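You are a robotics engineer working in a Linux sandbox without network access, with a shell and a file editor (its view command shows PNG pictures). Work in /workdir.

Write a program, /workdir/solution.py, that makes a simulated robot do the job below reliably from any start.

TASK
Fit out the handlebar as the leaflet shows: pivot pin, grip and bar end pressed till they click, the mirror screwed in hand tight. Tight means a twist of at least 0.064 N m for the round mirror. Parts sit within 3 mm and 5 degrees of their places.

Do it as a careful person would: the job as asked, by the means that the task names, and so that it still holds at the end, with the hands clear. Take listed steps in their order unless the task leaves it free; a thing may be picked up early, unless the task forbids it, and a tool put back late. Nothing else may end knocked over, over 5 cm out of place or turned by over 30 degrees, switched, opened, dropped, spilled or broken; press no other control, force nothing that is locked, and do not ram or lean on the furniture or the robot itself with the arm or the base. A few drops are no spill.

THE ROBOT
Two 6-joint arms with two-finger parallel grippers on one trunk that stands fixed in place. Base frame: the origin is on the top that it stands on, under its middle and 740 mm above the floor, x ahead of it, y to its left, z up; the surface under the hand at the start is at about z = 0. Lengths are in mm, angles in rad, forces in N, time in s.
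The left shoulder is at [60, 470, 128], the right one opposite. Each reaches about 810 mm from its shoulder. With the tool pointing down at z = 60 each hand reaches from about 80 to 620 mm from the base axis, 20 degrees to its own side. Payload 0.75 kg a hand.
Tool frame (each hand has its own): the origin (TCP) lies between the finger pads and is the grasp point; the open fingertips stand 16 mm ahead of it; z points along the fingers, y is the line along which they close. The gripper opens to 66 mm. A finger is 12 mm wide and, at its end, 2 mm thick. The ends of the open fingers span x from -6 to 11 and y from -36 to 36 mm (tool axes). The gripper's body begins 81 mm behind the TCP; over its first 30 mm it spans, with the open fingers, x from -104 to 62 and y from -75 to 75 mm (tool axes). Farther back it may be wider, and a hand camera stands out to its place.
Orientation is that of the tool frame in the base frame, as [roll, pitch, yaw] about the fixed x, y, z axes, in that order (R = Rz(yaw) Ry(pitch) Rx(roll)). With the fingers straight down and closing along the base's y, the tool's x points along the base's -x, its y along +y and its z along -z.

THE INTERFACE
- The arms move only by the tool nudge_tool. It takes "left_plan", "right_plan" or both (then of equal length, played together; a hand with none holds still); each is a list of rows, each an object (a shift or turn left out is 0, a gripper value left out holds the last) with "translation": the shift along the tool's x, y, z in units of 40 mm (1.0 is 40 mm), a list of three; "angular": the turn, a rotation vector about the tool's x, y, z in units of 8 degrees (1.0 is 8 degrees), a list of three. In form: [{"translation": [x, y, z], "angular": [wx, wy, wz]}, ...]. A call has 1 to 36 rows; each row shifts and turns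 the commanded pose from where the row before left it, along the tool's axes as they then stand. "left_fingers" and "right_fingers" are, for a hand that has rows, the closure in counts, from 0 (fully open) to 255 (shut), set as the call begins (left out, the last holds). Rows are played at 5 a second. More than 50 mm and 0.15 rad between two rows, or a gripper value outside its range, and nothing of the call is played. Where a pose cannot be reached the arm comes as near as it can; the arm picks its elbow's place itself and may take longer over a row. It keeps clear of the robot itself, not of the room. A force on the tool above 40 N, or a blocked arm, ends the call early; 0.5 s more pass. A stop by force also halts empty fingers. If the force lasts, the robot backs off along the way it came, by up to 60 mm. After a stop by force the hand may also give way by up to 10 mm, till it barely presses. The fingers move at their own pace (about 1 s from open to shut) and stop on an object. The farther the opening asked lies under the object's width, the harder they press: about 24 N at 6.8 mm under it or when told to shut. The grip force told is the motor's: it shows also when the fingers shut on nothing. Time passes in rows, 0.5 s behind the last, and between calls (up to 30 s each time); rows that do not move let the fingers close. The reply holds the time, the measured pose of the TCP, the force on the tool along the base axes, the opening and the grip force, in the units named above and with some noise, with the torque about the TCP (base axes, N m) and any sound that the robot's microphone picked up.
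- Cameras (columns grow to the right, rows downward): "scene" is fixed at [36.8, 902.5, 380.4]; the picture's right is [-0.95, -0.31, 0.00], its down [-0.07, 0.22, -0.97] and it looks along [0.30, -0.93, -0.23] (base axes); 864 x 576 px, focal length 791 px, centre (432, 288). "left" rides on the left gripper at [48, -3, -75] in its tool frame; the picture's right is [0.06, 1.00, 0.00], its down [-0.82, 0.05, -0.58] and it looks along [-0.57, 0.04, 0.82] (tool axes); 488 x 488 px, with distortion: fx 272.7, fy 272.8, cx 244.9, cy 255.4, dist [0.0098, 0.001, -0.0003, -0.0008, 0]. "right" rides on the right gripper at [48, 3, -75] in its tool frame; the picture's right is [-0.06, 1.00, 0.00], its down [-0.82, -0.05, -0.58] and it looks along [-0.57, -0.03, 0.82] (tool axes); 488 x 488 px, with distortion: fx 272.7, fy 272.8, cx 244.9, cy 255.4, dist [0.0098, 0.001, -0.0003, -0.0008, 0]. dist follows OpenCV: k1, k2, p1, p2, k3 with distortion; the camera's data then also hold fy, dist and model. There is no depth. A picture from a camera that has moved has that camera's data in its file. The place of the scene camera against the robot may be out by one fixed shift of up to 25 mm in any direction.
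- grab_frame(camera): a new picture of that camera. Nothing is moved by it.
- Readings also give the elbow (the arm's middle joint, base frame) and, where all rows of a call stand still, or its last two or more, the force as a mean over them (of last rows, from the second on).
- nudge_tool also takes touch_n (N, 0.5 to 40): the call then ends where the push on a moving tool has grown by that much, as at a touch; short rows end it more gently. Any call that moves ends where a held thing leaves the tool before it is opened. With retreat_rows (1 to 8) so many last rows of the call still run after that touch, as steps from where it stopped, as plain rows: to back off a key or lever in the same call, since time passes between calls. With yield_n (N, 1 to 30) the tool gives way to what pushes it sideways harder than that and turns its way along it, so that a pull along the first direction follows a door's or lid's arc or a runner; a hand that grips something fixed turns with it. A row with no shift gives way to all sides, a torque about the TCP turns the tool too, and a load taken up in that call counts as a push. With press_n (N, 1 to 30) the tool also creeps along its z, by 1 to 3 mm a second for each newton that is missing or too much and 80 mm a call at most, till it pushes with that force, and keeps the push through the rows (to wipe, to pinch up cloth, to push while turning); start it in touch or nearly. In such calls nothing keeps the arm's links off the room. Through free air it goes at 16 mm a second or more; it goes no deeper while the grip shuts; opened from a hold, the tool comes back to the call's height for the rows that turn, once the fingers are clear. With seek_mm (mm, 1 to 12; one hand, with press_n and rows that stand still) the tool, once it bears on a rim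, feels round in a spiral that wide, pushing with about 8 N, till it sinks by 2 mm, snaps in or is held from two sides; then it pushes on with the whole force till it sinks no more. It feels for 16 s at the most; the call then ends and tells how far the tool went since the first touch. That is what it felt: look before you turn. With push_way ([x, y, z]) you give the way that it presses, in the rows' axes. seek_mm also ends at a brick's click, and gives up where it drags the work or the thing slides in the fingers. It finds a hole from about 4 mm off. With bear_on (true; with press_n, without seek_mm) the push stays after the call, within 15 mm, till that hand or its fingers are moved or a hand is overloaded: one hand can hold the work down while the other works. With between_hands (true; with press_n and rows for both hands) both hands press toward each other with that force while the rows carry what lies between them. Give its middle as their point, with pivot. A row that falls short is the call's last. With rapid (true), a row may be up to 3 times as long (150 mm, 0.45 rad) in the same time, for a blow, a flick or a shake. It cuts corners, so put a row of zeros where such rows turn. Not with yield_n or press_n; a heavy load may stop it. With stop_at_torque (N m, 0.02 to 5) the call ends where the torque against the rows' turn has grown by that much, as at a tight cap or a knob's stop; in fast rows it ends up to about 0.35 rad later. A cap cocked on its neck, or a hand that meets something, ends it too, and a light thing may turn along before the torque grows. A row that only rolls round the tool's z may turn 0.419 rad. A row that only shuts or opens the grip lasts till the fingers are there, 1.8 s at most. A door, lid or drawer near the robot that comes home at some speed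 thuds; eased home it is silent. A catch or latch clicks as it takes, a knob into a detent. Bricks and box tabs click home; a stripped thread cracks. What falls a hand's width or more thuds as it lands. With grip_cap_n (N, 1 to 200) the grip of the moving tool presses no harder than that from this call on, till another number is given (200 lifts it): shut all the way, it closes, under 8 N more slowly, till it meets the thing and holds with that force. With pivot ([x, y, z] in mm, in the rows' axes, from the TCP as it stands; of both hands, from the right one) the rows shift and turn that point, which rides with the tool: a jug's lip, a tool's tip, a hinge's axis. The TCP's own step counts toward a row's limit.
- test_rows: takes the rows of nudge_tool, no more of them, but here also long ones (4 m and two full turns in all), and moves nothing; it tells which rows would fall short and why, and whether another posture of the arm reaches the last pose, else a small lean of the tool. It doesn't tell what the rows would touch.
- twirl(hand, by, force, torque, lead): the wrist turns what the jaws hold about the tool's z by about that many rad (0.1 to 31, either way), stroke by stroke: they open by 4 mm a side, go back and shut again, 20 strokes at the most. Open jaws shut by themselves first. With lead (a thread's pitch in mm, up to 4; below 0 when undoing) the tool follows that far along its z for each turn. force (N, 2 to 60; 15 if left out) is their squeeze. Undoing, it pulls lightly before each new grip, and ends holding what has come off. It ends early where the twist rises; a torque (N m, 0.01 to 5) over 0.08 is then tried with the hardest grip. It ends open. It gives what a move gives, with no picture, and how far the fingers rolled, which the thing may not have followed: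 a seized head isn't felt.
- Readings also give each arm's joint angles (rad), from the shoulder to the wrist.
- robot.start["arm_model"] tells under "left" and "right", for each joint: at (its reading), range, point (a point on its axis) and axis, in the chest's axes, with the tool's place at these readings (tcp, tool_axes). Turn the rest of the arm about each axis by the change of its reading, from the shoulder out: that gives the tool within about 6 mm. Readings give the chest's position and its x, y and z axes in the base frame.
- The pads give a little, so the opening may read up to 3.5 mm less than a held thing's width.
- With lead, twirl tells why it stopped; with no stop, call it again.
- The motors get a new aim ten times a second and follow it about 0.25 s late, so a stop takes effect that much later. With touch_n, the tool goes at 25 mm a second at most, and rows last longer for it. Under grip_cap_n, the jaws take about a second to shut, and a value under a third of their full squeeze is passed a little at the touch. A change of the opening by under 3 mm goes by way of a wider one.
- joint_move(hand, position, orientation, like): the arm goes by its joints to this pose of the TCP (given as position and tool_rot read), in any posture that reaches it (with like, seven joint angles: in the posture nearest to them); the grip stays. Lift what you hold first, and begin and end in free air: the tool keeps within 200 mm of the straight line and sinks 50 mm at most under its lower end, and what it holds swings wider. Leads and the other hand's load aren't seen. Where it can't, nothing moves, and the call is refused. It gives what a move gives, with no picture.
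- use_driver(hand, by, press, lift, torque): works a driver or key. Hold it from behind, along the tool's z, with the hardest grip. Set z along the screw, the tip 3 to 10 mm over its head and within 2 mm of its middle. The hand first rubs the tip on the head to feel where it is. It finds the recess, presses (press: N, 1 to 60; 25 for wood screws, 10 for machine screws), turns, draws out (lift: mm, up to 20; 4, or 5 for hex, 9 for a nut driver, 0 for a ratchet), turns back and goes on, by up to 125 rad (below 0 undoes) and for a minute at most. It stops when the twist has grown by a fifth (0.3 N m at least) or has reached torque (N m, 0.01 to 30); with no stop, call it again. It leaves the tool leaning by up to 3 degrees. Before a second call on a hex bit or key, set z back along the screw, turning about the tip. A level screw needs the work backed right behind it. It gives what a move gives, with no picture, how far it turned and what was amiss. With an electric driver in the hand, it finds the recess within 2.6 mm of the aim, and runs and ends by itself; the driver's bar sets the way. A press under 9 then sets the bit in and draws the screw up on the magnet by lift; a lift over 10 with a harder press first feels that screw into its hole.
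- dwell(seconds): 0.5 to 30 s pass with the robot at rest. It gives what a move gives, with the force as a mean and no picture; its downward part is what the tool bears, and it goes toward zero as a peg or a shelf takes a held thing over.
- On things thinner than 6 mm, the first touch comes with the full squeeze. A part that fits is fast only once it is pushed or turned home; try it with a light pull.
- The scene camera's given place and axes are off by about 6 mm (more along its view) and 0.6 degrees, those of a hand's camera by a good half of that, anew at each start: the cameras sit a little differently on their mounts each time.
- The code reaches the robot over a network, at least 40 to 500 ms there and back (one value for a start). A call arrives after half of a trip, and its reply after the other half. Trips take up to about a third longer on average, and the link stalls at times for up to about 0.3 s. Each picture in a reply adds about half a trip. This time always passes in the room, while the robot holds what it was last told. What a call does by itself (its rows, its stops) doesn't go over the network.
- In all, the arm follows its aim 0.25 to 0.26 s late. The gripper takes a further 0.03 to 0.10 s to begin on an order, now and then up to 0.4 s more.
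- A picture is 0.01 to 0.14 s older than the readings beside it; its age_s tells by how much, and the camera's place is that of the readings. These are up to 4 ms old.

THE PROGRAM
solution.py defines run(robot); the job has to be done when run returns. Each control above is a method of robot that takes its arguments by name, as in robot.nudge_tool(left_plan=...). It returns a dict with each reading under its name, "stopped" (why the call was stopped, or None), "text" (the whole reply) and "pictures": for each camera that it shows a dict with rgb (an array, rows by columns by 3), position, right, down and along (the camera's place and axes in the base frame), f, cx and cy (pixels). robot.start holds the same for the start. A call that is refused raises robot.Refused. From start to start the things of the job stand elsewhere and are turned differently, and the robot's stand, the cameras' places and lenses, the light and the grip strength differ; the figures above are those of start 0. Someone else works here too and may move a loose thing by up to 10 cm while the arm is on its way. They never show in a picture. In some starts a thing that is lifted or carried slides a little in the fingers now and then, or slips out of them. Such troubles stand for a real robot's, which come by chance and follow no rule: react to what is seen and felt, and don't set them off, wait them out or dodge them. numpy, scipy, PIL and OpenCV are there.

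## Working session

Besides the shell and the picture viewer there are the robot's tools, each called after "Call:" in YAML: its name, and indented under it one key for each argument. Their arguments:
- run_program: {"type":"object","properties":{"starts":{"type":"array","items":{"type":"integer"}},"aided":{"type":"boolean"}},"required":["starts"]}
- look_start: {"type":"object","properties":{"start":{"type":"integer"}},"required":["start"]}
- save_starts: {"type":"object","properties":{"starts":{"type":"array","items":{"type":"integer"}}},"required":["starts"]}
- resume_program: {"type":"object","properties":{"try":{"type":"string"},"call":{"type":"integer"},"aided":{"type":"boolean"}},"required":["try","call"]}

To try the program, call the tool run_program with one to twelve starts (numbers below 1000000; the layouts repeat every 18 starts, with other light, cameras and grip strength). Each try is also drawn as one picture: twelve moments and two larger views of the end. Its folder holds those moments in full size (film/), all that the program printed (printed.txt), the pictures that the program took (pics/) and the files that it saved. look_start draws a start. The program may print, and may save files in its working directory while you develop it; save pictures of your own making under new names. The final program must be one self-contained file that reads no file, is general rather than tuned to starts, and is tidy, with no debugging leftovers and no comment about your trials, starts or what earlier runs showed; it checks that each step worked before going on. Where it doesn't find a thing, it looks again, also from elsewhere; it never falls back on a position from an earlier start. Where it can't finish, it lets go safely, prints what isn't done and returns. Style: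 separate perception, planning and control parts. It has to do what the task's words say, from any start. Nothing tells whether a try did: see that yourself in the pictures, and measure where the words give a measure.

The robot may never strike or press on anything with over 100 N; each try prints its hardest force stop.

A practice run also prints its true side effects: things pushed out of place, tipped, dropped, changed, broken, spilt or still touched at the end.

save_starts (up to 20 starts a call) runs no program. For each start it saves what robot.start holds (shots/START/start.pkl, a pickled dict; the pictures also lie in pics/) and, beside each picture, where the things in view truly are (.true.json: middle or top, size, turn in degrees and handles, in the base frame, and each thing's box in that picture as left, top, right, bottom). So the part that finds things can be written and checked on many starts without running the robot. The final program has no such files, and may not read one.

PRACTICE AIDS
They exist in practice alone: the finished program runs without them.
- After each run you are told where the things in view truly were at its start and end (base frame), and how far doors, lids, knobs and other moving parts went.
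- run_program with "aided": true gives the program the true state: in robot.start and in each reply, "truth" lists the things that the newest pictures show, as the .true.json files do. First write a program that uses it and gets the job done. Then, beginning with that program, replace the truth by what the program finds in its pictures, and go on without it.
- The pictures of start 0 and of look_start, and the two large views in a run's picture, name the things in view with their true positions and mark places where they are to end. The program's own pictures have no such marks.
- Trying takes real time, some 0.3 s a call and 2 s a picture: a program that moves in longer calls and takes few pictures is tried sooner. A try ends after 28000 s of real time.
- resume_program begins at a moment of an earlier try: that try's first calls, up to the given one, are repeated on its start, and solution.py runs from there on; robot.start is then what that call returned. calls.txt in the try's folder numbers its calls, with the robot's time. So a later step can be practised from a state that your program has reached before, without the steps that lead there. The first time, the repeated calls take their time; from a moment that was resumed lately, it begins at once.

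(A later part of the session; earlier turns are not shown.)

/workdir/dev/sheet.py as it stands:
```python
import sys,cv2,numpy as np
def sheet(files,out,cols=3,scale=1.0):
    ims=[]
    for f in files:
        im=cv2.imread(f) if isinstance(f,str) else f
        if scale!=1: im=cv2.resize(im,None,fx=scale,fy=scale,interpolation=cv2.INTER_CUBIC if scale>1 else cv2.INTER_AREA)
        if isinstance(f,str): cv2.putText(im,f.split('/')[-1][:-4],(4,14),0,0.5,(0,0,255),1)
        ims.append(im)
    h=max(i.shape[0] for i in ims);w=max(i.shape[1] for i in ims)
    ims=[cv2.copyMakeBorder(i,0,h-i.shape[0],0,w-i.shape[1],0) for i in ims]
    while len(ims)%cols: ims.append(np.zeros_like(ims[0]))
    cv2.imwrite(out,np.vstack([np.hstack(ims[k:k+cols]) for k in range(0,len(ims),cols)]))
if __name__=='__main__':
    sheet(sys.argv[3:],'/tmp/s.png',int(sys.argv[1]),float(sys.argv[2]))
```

Call:
run_program:
  starts: [64,65,66,67,68,69,70,71,73,74,75,72]
  aided: true

```text
start 64: the program ran to its end; ended at 400 s after 209 calls; force stops 0; side effects: none; picture: runs/031_start64/film.png
truly, at the start (base frame, mm): handlebar stub middle [328.0, -48.0, 57.0], turned -90.0 degrees; brake lever middle [141.0, 172.0, 6.0], turned -70.0 degrees; blue thrust ring middle [181.0, -341.0, 30.0], turned -35.0 degrees; throttle tube middle [271.0, -372.0, 31.0], turned -53.0 degrees; pivot pin middle [453.0, 64.0, 17.0], turned 176.0 degrees; hand grip middle [351.0, -343.0, 35.0], turned 118.0 degrees; red bar end middle [215.0, -437.0, 29.0], turned 110.0 degrees; round mirror middle [387.0, 296.0, 95.0], turned -89.0 degrees; grip board middle [290.0, -365.0, 12.0], turned -70.0 degrees; lever board middle [301.0, 294.0, 17.0], turned -89.0 degrees; teal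 t-shirt middle [213.0, 732.0, 40.0], its own corners (two of the hem, then the upper outer ends) [[278.0, 752.0, 6.0], [266.0, 762.0, 6.0], [298.0, 727.0, 5.0], [249.0, 847.0, 44.0]], the middle of its top edge [165.0, 764.0, 80.0], 12% lying open; washing basket middle [343.0, 734.0, 43.0], turned -90.0 degrees; teal t-shirt middle [465.0, 742.0, 38.0], its own corners (two of the hem, then the upper outer ends) [[337.0, 791.0, 6.0], [407.0, 634.0, 6.0], [484.0, 661.0, 18.0], [428.0, 795.0, 5.0]], the middle of its top edge [508.0, 660.0, 8.0], 13% lying open
truly, at the end (base frame, mm): handlebar stub middle [259.0, -11.0, 57.0], turned -94.0 degrees; brake lever middle [141.0, 172.0, 6.0], turned -70.0 degrees; blue thrust ring middle [181.0, -341.0, 30.0], turned -35.0 degrees; throttle tube middle [271.0, -372.0, 31.0], turned -53.0 degrees; pivot pin middle [453.0, 64.0, 17.0], turned 176.0 degrees; hand grip middle [351.0, -343.0, 35.0], turned 118.0 degrees; red bar end middle [215.0, -437.0, 29.0], turned 110.0 degrees; round mirror middle [266.0, 63.0, 185.0], turned -109.0 degrees; grip board middle [290.0, -365.0, 12.0], turned -70.0 degrees; lever board middle [301.0, 294.0, 17.0], turned -89.0 degrees; washing basket middle [343.0, 734.0, 43.0], turned -90.0 degrees
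[56] VARIANT E
[80] entered at -120.6 d 5.2 wrist 2.67
[85] lifted to d 6.9
[93] starting at -0.2 d 5.2
[200] ended at -25.4
The handlebar is fitted out.

start 65: the program ran to its end; ended at 608 s after 317 calls; force stops 0; side effects: none; picture: runs/031_start65/film.png
truly, at the start (base frame, mm): handlebar stub middle [199.0, -15.0, 57.0], turned -75.0 degrees; brake lever middle [339.0, 272.0, 15.0], turned -161.0 degrees; blue thrust ring middle [266.0, -268.0, 30.0], turned -45.0 degrees; throttle tube middle [349.0, -315.0, 31.0], turned -64.0 degrees; pivot pin middle [237.0, 235.0, 17.0], turned -148.0 degrees; hand grip middle [433.0, -301.0, 35.0], turned 107.0 degrees; red bar end middle [282.0, -369.0, 29.0], turned 99.0 degrees; round mirror middle [452.0, 353.0, 95.0], turned -79.0 degrees; grip board middle [369.0, -312.0, 12.0], turned -81.0 degrees; lever board middle [367.0, 338.0, 17.0], turned -79.0 degrees; handlebar leaflet middle [660.0, 25.0, 133.0], turned -87.0 degrees
truly, at the end (base frame, mm): handlebar stub middle [245.0, -3.0, 57.0], turned -86.0 degrees; brake lever middle [339.0, 272.0, 15.0], turned -161.0 degrees; blue thrust ring middle [266.0, -268.0, 30.0], turned -45.0 degrees; throttle tube middle [349.0, -315.0, 31.0], turned -64.0 degrees; pivot pin middle [237.0, 235.0, 17.0], turned -148.0 degrees; hand grip middle [433.0, -301.0, 35.0], turned 107.0 degrees; red bar end middle [282.0, -369.0, 29.0], turned 99.0 degrees; round mirror middle [241.0, 70.0, 185.0], turned -102.0 degrees; lever board middle [367.0, 338.0, 17.0], turned -79.0 degrees; grip board middle [369.0, -312.0, 12.0], turned -81.0 degrees
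[69] VARIANT F
[200] entered at -117.7 d 5.0 wrist 2.52
[208] starting at -0.1 d 6.6
[307] ended at -16.1
The handlebar is fitted out.

start 66: the program ran to its end; ended at 527 s after 240 calls; force stops 1, the hardest at 40 N; side effects: none; picture: runs/031_start66/film.png
truly, at the start (base frame, mm): handlebar stub middle [350.0, -8.0, 57.0], turned 95.0 degrees; brake lever middle [255.0, 261.0, 15.0], turned -24.0 degrees; blue thrust ring middle [178.0, -352.0, 30.0], turned -42.0 degrees; throttle tube middle [265.0, -394.0, 31.0], turned -60.0 degrees; hand grip middle [347.0, -375.0, 35.0], turned 111.0 degrees; red bar end middle [200.0, -452.0, 29.0], turned 102.0 degrees; round mirror middle [387.0, 295.0, 95.0], turned -92.0 degrees; grip board middle [284.0, -390.0, 12.0], turned -78.0 degrees; lever board middle [301.0, 298.0, 17.0], turned -92.0 degrees; teal t-shirt middle [213.0, 732.0, 40.0], its own corners (two of the hem, then the upper outer ends) [[278.0, 752.0, 6.0], [266.0, 762.0, 6.0], [298.0, 727.0, 5.0], [249.0, 847.0, 44.0]], the middle of its top edge [165.0, 764.0, 80.0], 12% lying open; washing basket middle [343.0, 734.0, 43.0], turned -90.0 degrees; teal t-shirt middle [465.0, 742.0, 38.0], its own corners (two of the hem, then the upper outer ends) [[337.0, 791.0, 6.0], [407.0, 634.0, 6.0], [484.0, 661.0, 18.0], [428.0, 795.0, 5.0]], the middle of its top edge [508.0, 660.0, 8.0], 13% lying open
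truly, at the end (base frame, mm): handlebar stub middle [268.0, -6.0, 57.0], turned -95.0 degrees; brake lever middle [255.0, 261.0, 15.0], turned -24.0 degrees; blue thrust ring middle [178.0, -352.0, 30.0], turned -42.0 degrees; throttle tube middle [265.0, -394.0, 31.0], turned -60.0 degrees; pivot pin middle [175.0, 131.0, 17.0], turned -22.0 degrees; hand grip middle [347.0, -375.0, 35.0], turned 111.0 degrees; red bar end middle [200.0, -452.0, 29.0], turned 102.0 degrees; round mirror middle [275.0, 68.0, 185.0], turned -96.0 degrees; grip board middle [284.0, -390.0, 12.0], turned -78.0 degrees; lever board middle [301.0, 298.0, 17.0], turned -92.0 degrees; teal t-shirt middle [213.0, 732.0, 40.0], its own corners (two of the hem, then the upper outer ends) [[278.0, 752.0, 6.0], [266.0, 762.0, 6.0], [298.0, 727.0, 5.0], [249.0, 847.0, 44.0]], the middle of its top edge [165.0, 764.0, 80.0], 12% lying open; washing basket middle [343.0, 734.0, 43.0], turned -90.0 degrees
turn the stub to the arms: a move ended early (stopped in row 36 (right hand): the force on the tool passed its limit at 40 N (the readings are from after the stop); the commanded pose is now the measured one)
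[87] VARIANT A
[120] entered at -1.3 d 6.1 wrist 0.57
[124] starting at -1.2 d 4.7
[231] ended at -8.3
The handlebar is fitted out.

start 67: the program ran to its end; ended at 417 s after 218 calls; force stops 0; side effects: none; picture: runs/031_start67/film.png
truly, at the start (base frame, mm): handlebar stub middle [297.0, -26.0, 57.0], turned -136.0 degrees; brake lever middle [198.0, 349.0, 14.0], turned 67.0 degrees; blue thrust ring middle [181.0, -261.0, 30.0], turned -52.0 degrees; throttle tube middle [259.0, -317.0, 31.0], turned -70.0 degrees; pivot pin middle [355.0, 140.0, 17.0], turned -8.0 degrees; hand grip middle [344.0, -312.0, 35.0], turned 101.0 degrees; red bar end middle [186.0, -363.0, 29.0], turned 93.0 degrees; round mirror middle [374.0, 311.0, 95.0], turned -81.0 degrees; grip board middle [279.0, -316.0, 12.0], turned -87.0 degrees; lever board middle [289.0, 299.0, 17.0], turned -81.0 degrees; handlebar leaflet middle [630.0, 67.0, 133.0], turned -90.0 degrees
truly, at the end (base frame, mm): handlebar stub middle [255.0, -14.0, 57.0], turned -86.0 degrees; brake lever middle [198.0, 349.0, 14.0], turned 67.0 degrees; blue thrust ring middle [181.0, -261.0, 30.0], turned -52.0 degrees; throttle tube middle [259.0, -317.0, 31.0], turned -70.0 degrees; pivot pin middle [355.0, 140.0, 17.0], turned -8.0 degrees; hand grip middle [344.0, -312.0, 35.0], turned 101.0 degrees; red bar end middle [186.0, -363.0, 29.0], turned 93.0 degrees; round mirror middle [250.0, 59.0, 185.0], turned -116.0 degrees; grip board middle [279.0, -316.0, 12.0], turned -87.0 degrees; lever board middle [289.0, 299.0, 17.0], turned -81.0 degrees; teal t-shirt middle [213.0, 732.0, 40.0], its own corners (two of the hem, then the upper outer ends) [[278.0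, 752.0, 6.0], [266.0, 762.0, 6.0], [298.0, 727.0, 5.0], [249.0, 847.0, 44.0]], the middle of its top edge [165.0, 764.0, 80.0], 12% lying open; washing basket middle [343.0, 734.0, 43.0], turned -90.0 degrees
[57] VARIANT B
[91] entered at -30.7 d 4.9 wrist 0.88
[95] starting at -27.9 d 4.7
[209] ended at -36.6
The handlebar is fitted out.

start 68: the program ran to its end; ended at 657 s after 333 calls; force stops 0; side effects: none; picture: runs/031_start68/film.png
truly, at the start (base frame, mm): handlebar stub middle [273.0, -34.0, 57.0], turned -140.0 degrees; brake lever middle [190.0, 301.0, 14.0], turned 133.0 degrees; blue thrust ring middle [197.0, -340.0, 30.0], turned -53.0 degrees; throttle tube middle [273.0, -398.0, 31.0], turned -72.0 degrees; hand grip middle [358.0, -396.0, 35.0], turned 99.0 degrees; red bar end middle [199.0, -442.0, 29.0], turned 91.0 degrees; round mirror middle [403.0, 282.0, 95.0], turned -88.0 degrees; grip board middle [293.0, -398.0, 12.0], turned -89.0 degrees; lever board middle [317.0, 279.0, 17.0], turned -88.0 degrees; handlebar leaflet middle [579.0, -122.0, 133.0], turned -91.0 degrees; teal t-shirt middle [213.0, 732.0, 40.0], its own corners (two of the hem, then the upper outer ends) [[278.0, 752.0, 6.0], [266.0, 762.0, 6.0], [298.0, 727.0, 5.0], [249.0, 847.0, 44.0]], the middle of its top edge [165.0, 764.0, 80.0], 12% lying open; washing basket middle [343.0, 734.0, 43.0], turned -90.0 degrees; teal t-shirt middle [465.0, 742.0, 38.0], its own corners (two of the hem, then the upper outer ends) [[337.0, 791.0, 6.0], [407.0, 634.0, 6.0], [484.0, 661.0, 18.0], [428.0, 795.0, 5.0]], the middle of its top edge [508.0, 660.0, 8.0], 13% lying open
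truly, at the end (base frame, mm): handlebar stub middle [256.0, -10.0, 57.0], turned -88.0 degrees; brake lever middle [191.0, 301.0, 14.0], turned 133.0 degrees; blue thrust ring middle [197.0, -340.0, 30.0], turned -53.0 degrees; throttle tube middle [273.0, -398.0, 31.0], turned -72.0 degrees; pivot pin middle [453.0, 204.0, 26.0], turned 78.0 degrees; hand grip middle [358.0, -396.0, 35.0], turned 99.0 degrees; red bar end middle [199.0, -442.0, 29.0], turned 91.0 degrees; round mirror middle [254.0, 63.0, 185.0], turned 149.0 degrees; grip board middle [293.0, -398.0, 12.0], turned -89.0 degrees; lever board middle [318.0, 279.0, 17.0], turned -88.0 degrees; handlebar leaflet middle [579.0, -122.0, 133.0], turned -91.0 degrees; teal t-shirt middle [213.0, 732.0, 40.0], its own corners (two of the hem, then the upper outer ends) [[278.0, 752.0, 6.0], [266.0, 762.0, 6.0], [298.0, 727.0, 5.0], [249.0, 847.0, 44.0]], the middle of its top edge [165.0, 764.0, 80.0], 12% lying open; washing basket middle [343.0, 734.0, 43.0], turned -90.0 degrees
[58] VARIANT C
[81] entered at -119.0 d 5.1 wrist 2.51
fit the mirror: a move ended early (stopped in row 8 (left hand): the arm was blocked; the commanded pose is now the measured one)
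[89] entered at -91.6 d 8.4 wrist 2.02
[95] starting at 0.8 d 10.3
fit the mirror: the mirror does not stand in the boss
[181] entered at -120.7 d 5.3 wrist -0.63
fit the mirror: a move ended early (stopped in row 8 (left hand): the arm was blocked; the commanded pose is now the measured one)
[214] entered at -120.0 d 4.6 wrist -0.63
[219] starting at -87.8 d 5.3
[323] ended at -131.8
The handlebar is fitted out.

start 69: the program ran to its end; ended at 389 s after 191 calls; force stops 1, the hardest at 40 N; side effects: none; picture: runs/031_start69/film.png
truly, at the start (base frame, mm): handlebar stub middle [359.0, -52.0, 57.0], turned -32.0 degrees; brake lever middle [392.0, 400.0, 15.0], turned -91.0 degrees; blue thrust ring middle [257.0, -254.0, 30.0], turned -63.0 degrees; throttle tube middle [322.0, -324.0, 31.0], turned -81.0 degrees; pivot pin middle [263.0, 365.0, 26.0], turned 121.0 degrees; hand grip middle [406.0, -336.0, 35.0], turned 90.0 degrees; red bar end middle [242.0, -355.0, 29.0], turned 81.0 degrees; round mirror middle [443.0, 308.0, 95.0], turned -111.0 degrees; grip board middle [342.0, -328.0, 12.0], turned -99.0 degrees; lever board middle [362.0, 339.0, 17.0], turned -111.0 degrees; handlebar leaflet middle [651.0, -53.0, 133.0], turned -92.0 degrees
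truly, at the end (base frame, mm): handlebar stub middle [252.0, -19.0, 57.0], turned -86.0 degrees; brake lever middle [391.0, 400.0, 15.0], turned -91.0 degrees; blue thrust ring middle [257.0, -254.0, 30.0], turned -63.0 degrees; throttle tube middle [322.0, -324.0, 31.0], turned -81.0 degrees; pivot pin middle [262.0, 366.0, 26.0], turned 121.0 degrees; hand grip middle [406.0, -336.0, 35.0], turned 90.0 degrees; red bar end middle [242.0, -355.0, 29.0], turned 81.0 degrees; round mirror middle [400.0, -34.0, 10.0], turned 152.0 degrees; lever board middle [361.0, 339.0, 17.0], turned -111.0 degrees; grip board middle [342.0, -328.0, 12.0], turned -99.0 degrees
[59] VARIANT D
fit the mirror: a move ended early (stopped in row 10 (left hand): the force on the tool passed its limit at 40 N (the readings are from after the stop); the commanded pose is now the measured one)
[142] entered at 2.9 d 4.9 wrist 0.30
fit the mirror: a move ended early (out of reach)
fit the mirror: a move ended early (out of reach)
fit the mirror: a move ended early (out of reach)
fit the mirror: a move ended early (out of reach)
fit the mirror: a move ended early (out of reach)
fit the mirror: a move ended early (out of reach)
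fit the mirror: a move ended early (out of reach)
clear the hands: a move ended early (stopped in row 1 (right hand): the held thing left the tool; the commanded pose is now the measured one)
Not done: fit the mirror; check the lever

start 70: the program ran to its end; ended at 997 s after 411 calls; force stops 0; side effects: none; picture: runs/031_start70/film.png
truly, at the start (base frame, mm): handlebar stub middle [234.0, -5.0, 57.0], turned 165.0 degrees; brake lever middle [300.0, 422.0, 15.0], turned 167.0 degrees; blue thrust ring middle [138.0, -237.0, 30.0], turned -42.0 degrees; throttle tube middle [224.0, -278.0, 31.0], turned -60.0 degrees; pivot pin middle [365.0, 231.0, 26.0], turned 126.0 degrees; hand grip middle [307.0, -259.0, 35.0], turned 111.0 degrees; red bar end middle [160.0, -336.0, 29.0], turned 103.0 degrees; round mirror middle [373.0, 310.0, 95.0], turned -100.0 degrees; lever board middle [288.0, 325.0, 17.0], turned -100.0 degrees; grip board middle [244.0, -274.0, 12.0], turned -77.0 degrees; teal t-shirt middle [415.0, 792.0, 38.0], its own corners (two of the hem, then the upper outer ends) [[287.0, 841.0, 6.0], [357.0, 684.0, 6.0], [434.0, 711.0, 18.0], [378.0, 845.0, 5.0]], the middle of its top edge [458.0, 710.0, 8.0], 13% lying open; washing basket middle [293.0, 784.0, 43.0], turned -90.0 degrees
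truly, at the end (base frame, mm): handlebar stub middle [234.0, -5.0, 57.0], turned 165.0 degrees; brake lever middle [300.0, 422.0, 15.0], turned 167.0 degrees; blue thrust ring middle [138.0, -237.0, 30.0], turned -42.0 degrees; throttle tube middle [224.0, -278.0, 31.0], turned -60.0 degrees; pivot pin middle [365.0, 231.0, 26.0], turned 126.0 degrees; hand grip middle [307.0, -259.0, 35.0], turned 111.0 degrees; red bar end middle [160.0, -336.0, 29.0], turned 103.0 degrees; round mirror middle [373.0, 310.0, 95.0], turned -100.0 degrees; lever board middle [288.0, 325.0, 17.0], turned -100.0 degrees; grip board middle [244.0, -274.0, 12.0], turned -77.0 degrees
find the stub and the boards: the grip board was not found
find the stub and the boards: the grip board was not found
find the stub and the boards: the grip board was not found
Not done: find the stub and the boards; find the loose parts; turn the stub to the arms; fit the brake lever; fit the pivot pin; fit the thrust ring; fit the throttle tube; fit the hand grip; fit the bar end; fit the mirror; check the lever

start 71: the program ran to its end; ended at 1067 s after 432 calls; force stops 0; side effects: bar mirror on the floor; bar mirror broken; picture: runs/031_start71/film.png
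truly, at the start (base frame, mm): handlebar stub middle [233.0, -33.0, 57.0], turned -53.0 degrees; brake lever middle [413.0, 140.0, 11.0], turned -86.0 degrees; blue thrust ring middle [231.0, -294.0, 30.0], turned -55.0 degrees; throttle tube middle [306.0, -354.0, 31.0], turned -73.0 degrees; pivot pin middle [140.0, 273.0, 17.0], turned -117.0 degrees; hand grip middle [391.0, -354.0, 35.0], turned 98.0 degrees; red bar end middle [231.0, -396.0, 29.0], turned 90.0 degrees; round mirror middle [415.0, 307.0, 95.0], turned -89.0 degrees; grip board middle [326.0, -355.0, 12.0], turned -90.0 degrees; lever board middle [329.0, 305.0, 17.0], turned -89.0 degrees; handlebar leaflet middle [599.0, -90.0, 133.0], turned -95.0 degrees; teal t-shirt middle [213.0, 782.0, 40.0], its own corners (two of the hem, then the upper outer ends) [[278.0, 802.0, 6.0], [266.0, 812.0, 6.0], [298.0, 777.0, 5.0], [249.0, 897.0, 44.0]], the middle of its top edge [165.0, 814.0, 80.0], 12% lying open; washing basket middle [343.0, 784.0, 43.0], turned -90.0 degrees
truly, at the end (base frame, mm): handlebar stub middle [251.0, -8.0, 57.0], turned -87.0 degrees; brake lever middle [413.0, 140.0, 11.0], turned -86.0 degrees; blue thrust ring middle [231.0, -294.0, 30.0], turned -55.0 degrees; throttle tube middle [306.0, -354.0, 31.0], turned -73.0 degrees; pivot pin middle [140.0, 273.0, 17.0], turned -117.0 degrees; hand grip middle [391.0, -354.0, 35.0], turned 98.0 degrees; red bar end middle [231.0, -396.0, 29.0], turned 90.0 degrees; grip board middle [326.0, -355.0, 12.0], turned -90.0 degrees; lever board middle [329.0, 305.0, 17.0], turned -89.0 degrees
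[108] VARIANT F
[131] entered at -119.5 d 4.9 wrist 2.57
fit the mirror: a move ended early (stopped in row 7 (left hand): the arm was blocked; the commanded pose is now the measured one)
[140] entered at -93.3 d 8.5 wrist 2.12
[147] starting at 1.1 d 18.8
fit the mirror: the mirror does not stand in the boss
fit the mirror: the mirror was not found
fit the mirror: the mirror was not found
Not done: fit the mirror; check the lever

start 73: the program ran to its end; ended at 424 s after 201 calls; force stops 0; side effects: none; picture: runs/031_start73/film.png
truly, at the start (base frame, mm): handlebar stub middle [270.0, -20.0, 57.0], turned 126.0 degrees; brake lever middle [154.0, 292.0, 12.0], turned 21.0 degrees; blue thrust ring middle [199.0, -270.0, 30.0], turned -62.0 degrees; throttle tube middle [265.0, -340.0, 31.0], turned -81.0 degrees; pivot pin middle [300.0, 403.0, 26.0], turned 30.0 degrees; hand grip middle [349.0, -351.0, 35.0], turned 90.0 degrees; red bar end middle [185.0, -371.0, 29.0], turned 82.0 degrees; round mirror middle [342.0, 315.0, 95.0], turned -84.0 degrees; grip board middle [285.0, -343.0, 12.0], turned -98.0 degrees; lever board middle [257.0, 305.0, 17.0], turned -84.0 degrees; washing basket middle [293.0, 784.0, 43.0], turned -90.0 degrees; teal t-shirt middle [415.0, 792.0, 38.0], its own corners (two of the hem, then the upper outer ends) [[287.0, 841.0, 6.0], [357.0, 684.0, 6.0], [434.0, 711.0, 18.0], [378.0, 845.0, 5.0]], the middle of its top edge [458.0, 710.0, 8.0], 13% lying open; handlebar leaflet middle [556.0, 44.0, 133.0], turned -85.0 degrees; teal t-shirt middle [163.0, 782.0, 40.0], its own corners (two of the hem, then the upper outer ends) [[228.0, 802.0, 6.0], [216.0, 812.0, 6.0], [248.0, 777.0, 5.0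], [199.0, 897.0, 44.0]], the middle of its top edge [115.0, 814.0, 80.0], 12% lying open
truly, at the end (base frame, mm): handlebar stub middle [258.0, -2.0, 57.0], turned -98.0 degrees; brake lever middle [154.0, 292.0, 12.0], turned 21.0 degrees; blue thrust ring middle [199.0, -270.0, 30.0], turned -62.0 degrees; throttle tube middle [265.0, -340.0, 31.0], turned -81.0 degrees; pivot pin middle [300.0, 403.0, 26.0], turned 30.0 degrees; hand grip middle [349.0, -351.0, 35.0], turned 90.0 degrees; red bar end middle [185.0, -371.0, 29.0], turned 82.0 degrees; round mirror middle [268.0, 71.0, 185.0], turned -112.0 degrees; grip board middle [285.0, -343.0, 12.0], turned -98.0 degrees; lever board middle [257.0, 305.0, 17.0], turned -84.0 degrees
[61] VARIANT B
[88] entered at -30.5 d 4.9 wrist 1.11
[92] starting at 0.3 d 4.8
[192] ended at -23.4
The handlebar is fitted out.

start 74: the program ran to its end; ended at 691 s after 374 calls; force stops 0; side effects: none; picture: runs/031_start74/film.png
truly, at the start (base frame, mm): handlebar stub middle [389.0, -33.0, 57.0], turned -172.0 degrees; brake lever middle [231.0, 328.0, 12.0], turned 179.0 degrees; blue thrust ring middle [303.0, -232.0, 30.0], turned -73.0 degrees; throttle tube middle [355.0, -312.0, 31.0], turned -91.0 degrees; pivot pin middle [267.0, 144.0, 17.0], turned -106.0 degrees; hand grip middle [436.0, -338.0, 35.0], turned 80.0 degrees; red bar end middle [271.0, -329.0, 29.0], turned 72.0 degrees; round mirror middle [462.0, 322.0, 95.0], turned -93.0 degrees; grip board middle [374.0, -319.0, 12.0], turned -108.0 degrees; lever board middle [376.0, 326.0, 17.0], turned -93.0 degrees; handlebar leaflet middle [668.0, 3.0, 133.0], turned -88.0 degrees
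truly, at the end (base frame, mm): handlebar stub middle [277.0, -12.0, 57.0], turned -83.0 degrees; brake lever middle [231.0, 328.0, 12.0], turned 179.0 degrees; blue thrust ring middle [303.0, -232.0, 30.0], turned -73.0 degrees; throttle tube middle [355.0, -312.0, 31.0], turned -91.0 degrees; pivot pin middle [267.0, 144.0, 17.0], turned -106.0 degrees; hand grip middle [436.0, -338.0, 35.0], turned 80.0 degrees; red bar end middle [271.0, -329.0, 29.0], turned 72.0 degrees; round mirror middle [270.0, 61.0, 185.0], turned -102.0 degrees; lever board middle [376.0, 326.0, 17.0], turned -93.0 degrees; grip board middle [374.0, -319.0, 12.0], turned -108.0 degrees
turn the stub to the arms: the stub is not where it was slid to
[97] VARIANT C
[121] entered at -119.7 d 5.2 wrist 2.52
fit the mirror: a move ended early (stopped in row 8 (left hand): the arm was blocked; the commanded pose is now the measured one)
[151] entered at -119.7 d 4.8 wrist 2.53
fit the mirror: a move ended early (stopped in row 8 (left hand): the arm was blocked; the commanded pose is now the measured one)
[184] entered at -124.4 d 5.5 wrist 2.54
fit the mirror: a move ended early (stopped in row 7 (left hand): the arm was blocked; the commanded pose is now the measured one)
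[219] entered at -122.9 d 4.5 wrist 2.48
fit the mirror: a move ended early (stopped in row 8 (left hand): the arm was blocked; the commanded pose is now the measured one)
[251] entered at -121.3 d 5.2 wrist 2.38
[258] starting at -0.6 d 5.5
[365] ended at -20.0
The handlebar is fitted out.

start 75: the program ran to its end; ended at 444 s after 211 calls; force stops 0; side effects: none; picture: runs/031_start75/film.png
truly, at the start (base frame, mm): handlebar stub middle [291.0, -20.0, 57.0], turned -164.0 degrees; brake lever middle [160.0, 159.0, 6.0], turned -169.0 degrees; blue thrust ring middle [229.0, -300.0, 30.0], turned -50.0 degrees; throttle tube middle [309.0, -353.0, 31.0], turned -68.0 degrees; pivot pin middle [193.0, 236.0, 17.0], turned -119.0 degrees; hand grip middle [393.0, -345.0, 35.0], turned 103.0 degrees; red bar end middle [237.0, -402.0, 29.0], turned 95.0 degrees; round mirror middle [415.0, 339.0, 95.0], turned -84.0 degrees; grip board middle [329.0, -352.0, 12.0], turned -85.0 degrees; handlebar leaflet middle [598.0, 33.0, 133.0], turned -90.0 degrees; lever board middle [329.0, 330.0, 17.0], turned -84.0 degrees
truly, at the end (base frame, mm): handlebar stub middle [262.0, -21.0, 57.0], turned -89.0 degrees; brake lever middle [160.0, 159.0, 6.0], turned -169.0 degrees; blue thrust ring middle [229.0, -300.0, 30.0], turned -50.0 degrees; throttle tube middle [309.0, -353.0, 31.0], turned -68.0 degrees; pivot pin middle [193.0, 236.0, 17.0], turned -119.0 degrees; hand grip middle [393.0, -345.0, 35.0], turned 103.0 degrees; red bar end middle [237.0, -402.0, 29.0], turned 95.0 degrees; round mirror middle [261.0, 54.0, 185.0], turned -45.0 degrees; grip board middle [329.0, -352.0, 12.0], turned -85.0 degrees; lever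 board middle [329.0, 330.0, 17.0], turned -84.0 degrees
[60] VARIANT D
[87] entered at 0.2 d 5.0 wrist 0.37
[97] starting at 60.6 d 5.5
[202] ended at 31.4
The handlebar is fitted out.

start 72: the program ran to its end; ended at 479 s after 239 calls; force stops 0; side effects: none; picture: runs/031_start72/film.png
truly, at the start (base frame, mm): handlebar stub middle [308.0, -34.0, 57.0], turned 89.0 degrees; brake lever middle [171.0, 174.0, 6.0], turned 118.0 degrees; blue thrust ring middle [230.0, -299.0, 30.0], turned -61.0 degrees; throttle tube middle [297.0, -367.0, 31.0], turned -80.0 degrees; pivot pin middle [323.0, 168.0, 17.0], turned 3.0 degrees; hand grip middle [381.0, -376.0, 35.0], turned 91.0 degrees; red bar end middle [217.0, -400.0, 29.0], turned 83.0 degrees; round mirror middle [384.0, 302.0, 95.0], turned -77.0 degrees; grip board middle [317.0, -370.0, 12.0], turned -97.0 degrees; lever board middle [300.0, 283.0, 17.0], turned -77.0 degrees; teal t-shirt middle [465.0, 742.0, 38.0], its own corners (two of the hem, then the upper outer ends) [[337.0, 791.0, 6.0], [407.0, 634.0, 6.0], [484.0, 661.0, 18.0], [428.0, 795.0, 5.0]], the middle of its top edge [508.0, 660.0, 8.0], 13% lying open; washing basket middle [343.0, 734.0, 43.0], turned -90.0 degrees; teal t-shirt middle [213.0, 732.0, 40.0], its own corners (two of the hem, then the upper outer ends) [[278.0, 752.0, 6.0], [266.0, 762.0, 6.0], [298.0, 727.0, 5.0], [249.0, 847.0, 44.0]], the middle of its top edge [165.0, 764.0, 80.0], 12% lying open
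truly, at the end (base frame, mm): handlebar stub middle [260.0, -36.0, 57.0], turned -72.0 degrees; brake lever middle [171.0, 174.0, 6.0], turned 118.0 degrees; blue thrust ring middle [230.0, -299.0, 30.0], turned -61.0 degrees; throttle tube middle [297.0, -367.0, 31.0], turned -80.0 degrees; pivot pin middle [323.0, 168.0, 17.0], turned 3.0 degrees; hand grip middle [381.0, -376.0, 35.0], turned 91.0 degrees; red bar end middle [217.0, -400.0, 29.0], turned 83.0 degrees; round mirror middle [239.0, 35.0, 185.0], turned -73.0 degrees; grip board middle [317.0, -370.0, 12.0], turned -97.0 degrees; lever board middle [300.0, 283.0, 17.0], turned -77.0 degrees; teal t-shirt middle [213.0, 732.0, 40.0], its own corners (two of the hem, then the upper outer ends) [[278.0, 752.0, 6.0], [266.0, 762.0, 6.0], [298.0, 727.0, 5.0], [249.0, 847.0, 44.0]], the middle of its top edge [165.0, 764.0, 80.0], 12% lying open; washing basket middle [343.0, 734.0, 43.0], turned -90.0 degrees
[81] VARIANT A
[114] entered at -0.3 d 4.8 wrist 0.08
[118] starting at -0.6 d 4.9
[230] ended at -3.9
The handlebar is fitted out.
```

```bash
cd /workdir
grep -v "call " runs/031_start70/log.txt | cut -c1-200 | head -70; sed -n '/^class Looking/,/^MOUTHS/p' src/h_skills.py
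```

```text
[0 2s] > survey
[7 23s]   sightings 007_l grip board ['0.24 [293. 341.] r0', '0.21 [293. 337.] r0']
[7 32s]   sightings 007_r grip board ['0.07 [ 230. -280.] r0', '0.01 [ 234. -280.] r0', '0.01 [ 261. -244.] r0']
[7 36s]   sightings 007_l lever board ['0.70 [293. 337.] r0', '0.25 [293. 341.] r0']
[7 39s]   sightings 007_r lever board ['0.16 [ 234. -280.] r0', '0.15 [ 230. -280.] r0']
[7 45s]   sightings 007_l handlebar stub ['0.12 [528. 106.] r0', '0.11 [524. 106.] r0', '0.11 [528.  22.] r0']
[7 49s]   sightings 007_r handlebar stub ['0.03 [ 304. -234.] r0', '0.01 [ 304. -234.] r0']
[7 51s]   sightings 007_l leaflet ['0.72 [468.  41.] r0', '0.39 [464. -23.] r0', '0.31 [544.  33.] r0']
[7 51s]   sightings 007_r leaflet []
[12 65s]   sightings 012_l grip board []
[12 69s]   sightings 012_r grip board ['0.10 [ 234. -285.] r0']
[12 69s]   see 012_l lever board OK sup 0.95 n 180 like 0.97 S moved [0.5 8.  2.4] [ 0.6  0.2 -0.1]
[12 70s]   see 012_r lever board OK sup 0.95 n 127 like 0.03 S moved [  2.7  -0.5 -12.2] [-2.2 -1.   0.6]
[12 72s]   sightings 012_l handlebar stub ['0.59 [237.  -5.] r0', '0.30 [237.  -2.] r0']
[12 73s]   sightings 012_r handlebar stub []
[12 73s] > find grip board
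[12 73s] > overview right 65
[12 73s] > park left
[16 92s]   sightings 016_r grip board []
[16 92s]   see 016_r lever board OK sup 0.94 n 153 like 0.02 S moved [-0.   0.4  5.8] [-0.   0.1 -0.1]
[16 93s]   sightings 016_r handlebar stub []
[16 94s]   sightings 016_r grip board []
[16 94s] > overview left 65
[16 94s] > park right
[20 114s]   sightings 020_l grip board []
[20 116s]   sightings 020_l handlebar stub ['0.64 [242.  -5.] r0', '0.25 [238.  -2.] r0']
[20 116s]   see 020_l handlebar stub OK sup 0.82 n 259 like 0.69  moved [4.  2.9 0. ] [0.  0.1 0.2]
[20 120s]   sightings 020_l grip board []
[20 120s] > overview right 65
[20 120s] > park left
[24 132s]   sightings 024_r grip board []
[24 133s]   see 024_r handlebar stub OK sup 0.68 n 406 like 0.05  moved [0.7 0.5 1.3] [ 0.1  0.2 -0.2]
[24 134s]   sightings 024_r grip board []
[24 134s] > overview left 65
[24 134s] > park right
[28 146s]   sightings 028_l grip board []
[28 146s]   see 028_l lever board NO sup 0.99 n 19 like 1.00 S moved [0. 0. 0.] [0. 0. 0.]
[28 146s]   see 028_l handlebar stub NO sup 0.90 n 29 like 0.79 S moved [0. 0. 0.] [0. 0. 0.]
[28 147s]   sightings 028_l grip board []
[28 147s] > overview right 45
[28 147s] > park left
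[32 159s]   sightings 032_r grip board []
[32 160s]   see 032_r handlebar stub OK sup 0.70 n 364 like 0.06  moved [-0.   0.   0.2] [-0.  0. -0.]
[32 161s]   sightings 032_r grip board []
[32 161s] > overview left 45
[32 161s] > park right
[36 172s]   sightings 036_l grip board []
[36 172s]   see 036_l handlebar stub OK sup 0.81 n 331 like 0.76  moved [ 0.3  0.3 -0. ] [-0.  -0.2 -0. ]
[36 172s]   sightings 036_l grip board []
[36 172s] > overview right 45
[36 172s] > park left
[40 182s]   sightings 040_r grip board []
[40 182s]   see 040_r handlebar stub OK sup 0.73 n 323 like 0.05  moved [ 0.3 -0.5  0.2] [ 0.  -0.1  0. ]
[40 183s]   sightings 040_r grip board []
[40 183s] > overview right 65
[40 183s] > park left
[43 191s]   sightings 043_r grip board []
[43 191s]   see 043_r handlebar stub OK sup 0.74 n 124 like 0.05  moved [0.3 0.3 0.1] [ 0.  -0.  -0.1]
[43 192s]   sightings 043_r grip board []
[43 192s] > overview left 65
[43 192s] > park right
[47 205s]   sightings 047_l grip board []
[47 206s]   see 047_l handlebar stub OK sup 0.82 n 385 like 0.80  moved [-0.4  0.3  2.2] [ 0.5 -0.2  0.1]
[47 208s]   sightings 047_l grip board []
[47 208s] > overview right 65
[47 208s] > park left
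[51 221s]   sightings 051_r grip board []
[51 221s]   see 051_r handlebar stub OK sup 0.84 n 185 like 0.11  moved [-0.3  0.6  0.4] [-0.  -0.   0.1]
[51 222s]   sightings 051_r grip board []
[51 222s] > overview right 65
class Looking(Moving):
    """Finding things and keeping track of them."""

    def __init__(self, robot):
        super().__init__(robot)
        self.eyes = {kind: [] for kind in self.world.bodies}    # the places from which each thing has been studied

    def look(self, *sides):
        """Takes pictures and refits the fixtures to them; gives the views, and whether the stub was in one."""
        views = self.rig.pictures(*sides)
        seen = {kind for kind in (STUB, LEVER_BOARD, GRIP_BOARD) for side, view in views.items()
                if self.world[kind].known and self.world.observe(view, side, kind).taken}
        return views, STUB in seen

    def sees(self, kind, *sides):
        return refind(self.world, self.look(*sides)[0], kind)

    def eye(self, side, tool=None):
        arm = self.world.arms[side]
        return place(arm.pose if tool is None else tool, arm.mount[:3, 3])

    def go_to_see(self, side, kind, points, ranges, height, unlike=(), reserved=()):
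        """Takes a hand's camera to where it sees points of a thing; False if there is no such place."""
        unlike = list(unlike)
        for _ in range(3):
            covers = [*self.world.solids((kind, STAND)), *self.world.arms[OTHER[side]].solids(), *reserved]
            solids = [*self.obstacles(side), *reserved]
            goal = plan_vantage(self.world.arms[side], np.array(points), ranges, solids, covers, height, unlike)
            if goal is None or self.reach(side, goal):
                return goal is not None
            unlike.append(self.eye(side, goal))
        return False

    def go_to_study(self, side, kind, where, height):
        """Takes a hand's camera close to a thing, from another side than the last times."""
        points = place(where, part_points(kind))
        ranges = CLOSE_RANGES if kind in PARTS else WIDE_RANGES
        there = self.go_to_see(side, kind, points[::len(points) // 24 + 1], ranges, height, self.eyes[kind][-2:])
        self.eyes[kind].append(self.eye(side))
        return there

    def overview(self, side, spot, height=70, unlike=()):
        """Looks at the bench round a spot and checks the fixtures; gives the views and what was seen."""
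        if spot[1] * np.sign(SHOULDERS[side][1]) < 250:
            self.park(OTHER[side])
        points = spot + 90 * np.array([0 * EZ, EX, EY, -EX, -EY])
        if not self.go_to_see(side, STUB, points, WIDE_RANGES, height, unlike):
            return {}, []
        views = self.rig.pictures(side)
        return views, [kind for kind in FIXTURES if recognise(self.world, views, kind)]

    def survey(self):
        """Finds the fixtures, and has both cameras see the stub so that both arms agree on it."""
        witnesses = set()
        for spot in SURVEY:
            for side in SHOULDERS:
                self.travel(side, overhead(side, *spot))
            views = self.rig.pictures(*SHOULDERS)
            witnesses |= {kind: recognise(self.world, views, kind) for kind in FIXTURES}[STUB]
        for kind in FIXTURES:
            if not self.world[kind].known:
                self.find(kind)
        for side in sorted(set(SHOULDERS) - witnesses):
            if not self.check_stub(side):
                raise Setback("the stub is not seen")

    def check_stub(self, side):
        """Sees the stub anew with one camera, also where it has been moved; False if it is not seen."""
        eyes = []
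        while len(eyes) < 3 and STUB not in self.overview(side, self.world[STUB].position, unlike=eyes)[1]:
            eyes.append(self.eye(side))
        return len(eyes) < 3

    def find(self, kind):
        """Searches the bench outward from where a thing was last, steeply and then more aslant."""
        near = np.r_[np.clip(self.world[kind].position[:2], BENCH[0] + 100, BENCH[1] - 100), 10]
        spots = [near, *SEARCH_SPOTS[np.argsort(np.linalg.norm(SEARCH_SPOTS - near, axis=1))]]
        rounds = [(65, spots[:4]), (45, spots[:3]), (65, spots[4:]), (45, spots[3:])]
        decoys = []
        for height, spot in [(height, spot) for height, some in rounds for spot in some]:
            side = side_for(None, spot)
            views, seen = self.overview(side, spot, height)
            if kind in seen:
                return
            for sighting in sightings(self.world, views[side], side, kind)[:3] if views else ():
                point = sighting.spot[:3, 3]
                merits = [merit + 0.05 for decoy, merit in decoys if np.linalg.norm(point - decoy) < 25]
                if sighting.merit > max(merits, default=WEAK_MERIT):
                    if self.confirm(kind, sighting):
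                        return
                    decoys.append((point, sighting.merit))
        raise Setback(f"the {kind.name} was not found", tries=3)

    def confirm(self, kind, sighting):
        """Looks at a sighting from two sides, and adopts the thing if it is there."""
        side = side_for(None, sighting.pose[:3, 3])
        for height in (65, 45):
            if self.go_to_study(side, kind, sighting.pose, height):
                best = best_sighting(self.world, self.look(side)[0], kind, FAIR_MERIT if kind in PARTS else SURE_MERIT)
                if best:
                    adopt(self.world, kind, best)
                    return True
        return False

    def study(self, kind):
        """Takes a close look, or two, at where a part is believed to be; True if it is there."""
        body = self.world[kind]
        for _ in range(2 * body.known):
            side = side_for(kind, body.position)
            self.world.loosen(kind, self.world.play(kind, 1.5, 1))
            if self.go_to_study(side, kind, body.pose, 55) and self.sees(kind, side):
                return True
        return False

    def locate(self, kind):
        """Makes sure where a part lies: by a close look where it is believed to be, else by a search."""
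        if not self.study(kind):
            self.find(kind)
            self.study(kind)


# How far from its seat each part first meets the stub, and where on the part that happens.
MOUTHS = {LEVER: (20.9, (-8.9, -9, 0)), PIN: (22.1, (0, 0, -16.5)), RING: (126.3, (-2.5, 0, 0)),
```

```bash
cd /workdir; P=runs/031_start70/pics; python dev/sheet.py 4 0.9 $P/000_left.png $P/000_right.png $P/006_left.png $P/007_right.png $P/011_left.png $P/012_right.png $P/020_left.png $P/024_right.png; ls $P | grep png | head -12; sed -n '/^PAINTS\|^# =.*$/,/^class View/p' src/c_vision.py | head -100; grep -n "balance" src/*.py
```

```text
000_left.png
000_right.png
000_scene.png
007_left.png
008_right.png
013_left.png
014_right.png
020_right.png
025_left.png
030_right.png
036_left.png
042_right.png
# ======================================================================================
# Perception: pictures and the fitting of shapes to their edges
# ======================================================================================

# Ranges of log(red / green), log(blue / green) and log(brightness / the mat's) for each paint.
MAT_COLOUR = np.array([95.0, 126.0, 109.0])
PAINTS = {"mat": [(-0.33, -0.2), (-0.19, -0.08), (-0.7, 0.2)],
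          "navy": [(-0.32, -0.15), (0.11, 0.3), (-1.1, 0.2)],
          "blue": [(-0.5, -0.12), (0.24, 0.6), (-1.0, 0.5)],
          "red": [(0.5, 1.15), (-0.15, 0.0), (-0.7, 0.3)],
          "yellow": [(0.0, 0.25), (-1.5, -0.6), (-0.3, 0.6)],
          "mint": [(-0.47, -0.32), (-0.17, -0.08), (0.15, 0.6)],
          "brass": [(-0.12, 0.08), (-0.42, -0.24), (-0.6, 0.6)],
          "wood": [(0.13, 0.23), (-0.42, -0.22), (-0.9, 0.45)],
          "cream": [(-0.03, 0.05), (-0.11, 0.03), (0.2, 0.9)],
          "board": [(-0.01, 0.05), (-0.13, -0.04), (0.0, 0.8)],
          "paper": [(-0.03, 0.04), (-0.05, 0.05), (0.3, 0.95)],
          "steel": [(-0.07, 0.01), (-0.045, 0.05), (-0.3, 0.9)],
          "black": [(-0.12, 0.05), (-0.08, 0.1), (-3.0, -0.2)]}
PAINT_SLACK = (0.04, 0.04, 0.12)
TELLING_PAINTS = ("blue", "red", "brass", "black", "cream")
WIDTH_BIAS, SHIFT_BIAS = 0.4, 0.2       # pixels


def paint_odds(colours, paint):
    """How well balanced colours agree with a paint, from 0 to 1."""
    red, green, blue = (np.log(colours[..., i] + 8) for i in range(3))
    values = red - green, blue - green, np.log((colours.mean(axis=-1) + 8) / (MAT_COLOUR.mean() + 8))
    excess = sum(((value - np.clip(value, *limits)) / slack) ** 2
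                 for value, limits, slack in zip(values, PAINTS[paint], PAINT_SLACK))
    return np.exp(-0.5 * excess).astype(np.float32)


def colour_balance(picture):
    """The gains that give the green mat its standard colour."""
    colours = cv2.blur(picture["rgb"], (5, 5))[::3, ::3].reshape(-1, 3).astype(float)
    red, green, blue = colours.T
    mat = colours[(green > 1.15 * red) & (green > 1.08 * blue) & (green > 40)]
    if len(mat) < 300:
        return np.ones(3)
    return MAT_COLOUR / np.median(mat[mat[:, 1] >= np.median(mat[:, 1])], axis=0)


def edge_field(image, floor):
    """The doubled angle of the gradient of an image with channels, saturating with contrast."""
    gx, gy = (np.atleast_3d(cv2.Sobel(image, -1, dx, 1 - dx, scale=0.125)) for dx in (1, 0))
    xx, yy, xy = (gx * gx).sum(2), (gy * gy).sum(2), (gx * gy).sum(2)
    return np.dstack([xx - yy, 2 * xy]) / (xx + yy + floor)[..., None]


def hidden_from(eye, points, covers, grow=1.2):
    """Which points lie behind one of the covering solids."""
    result = np.zeros(len(points), bool)
    for shape, where in covers:
        back = inverse(where)
        local_eye, local = place(back, eye), place(back, points)
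        for piece in shape:
            if piece.paint:
                result |= piece.hides(local_eye, local, grow)
    return result


class View:
src/c_vision.py:28:    """How well balanced colours agree with a paint, from 0 to 1."""
src/c_vision.py:36:def colour_balance(picture):
src/c_vision.py:68:    def __init__(self, picture, camera, covers=(), balance=(1, 1, 1)):
src/c_vision.py:69:        self.rgb = picture["rgb"].astype(np.float32) * np.float32(balance)
src/d_world.py:66:        self.balance = colour_balance(picture)
src/d_world.py:124:        view = View(picture, self.mount, balance=self.balance)
src/d_world.py:190:        return self.aim(View(picture, None, balance=arm.balance), side)[ WARN:0@0.047] global loadsave.cpp:275 findDecoder imread_('runs/031_start70/pics/006_left.png'): can't open/read file: check file path/integrity
Traceback (most recent call last):
  File "/workdir/dev/sheet.py", line 14, in <module>
    sheet(sys.argv[3:],'/tmp/s.png',int(sys.argv[1]),float(sys.argv[2]))
    ~~~~~^^^^^^^^^^^^^^^^^^^^^^^^^^^^^^^^^^^^^^^^^^^^^^^^^^^^^^^^^^^^^^^
  File "/workdir/dev/sheet.py", line 6, in sheet
    if scale!=1: im=cv2.resize(im,None,fx=scale,fy=scale,interpolation=cv2.INTER_CUBIC if scale>1 else cv2.INTER_AREA)
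                    ~~~~~~~~~~^^^^^^^^^^^^^^^^^^^^^^^^^^^^^^^^^^^^^^^^^^^^^^^^^^^^^^^^^^^^^^^^^^^^^^^^^^^^^^^^^^^^^^^^
cv2.error: OpenCV(4.12.0) /io/opencv/modules/imgproc/src/resize.cpp:4208: error: (-215:Assertion failed) !ssize.empty() in function 'resize'
```

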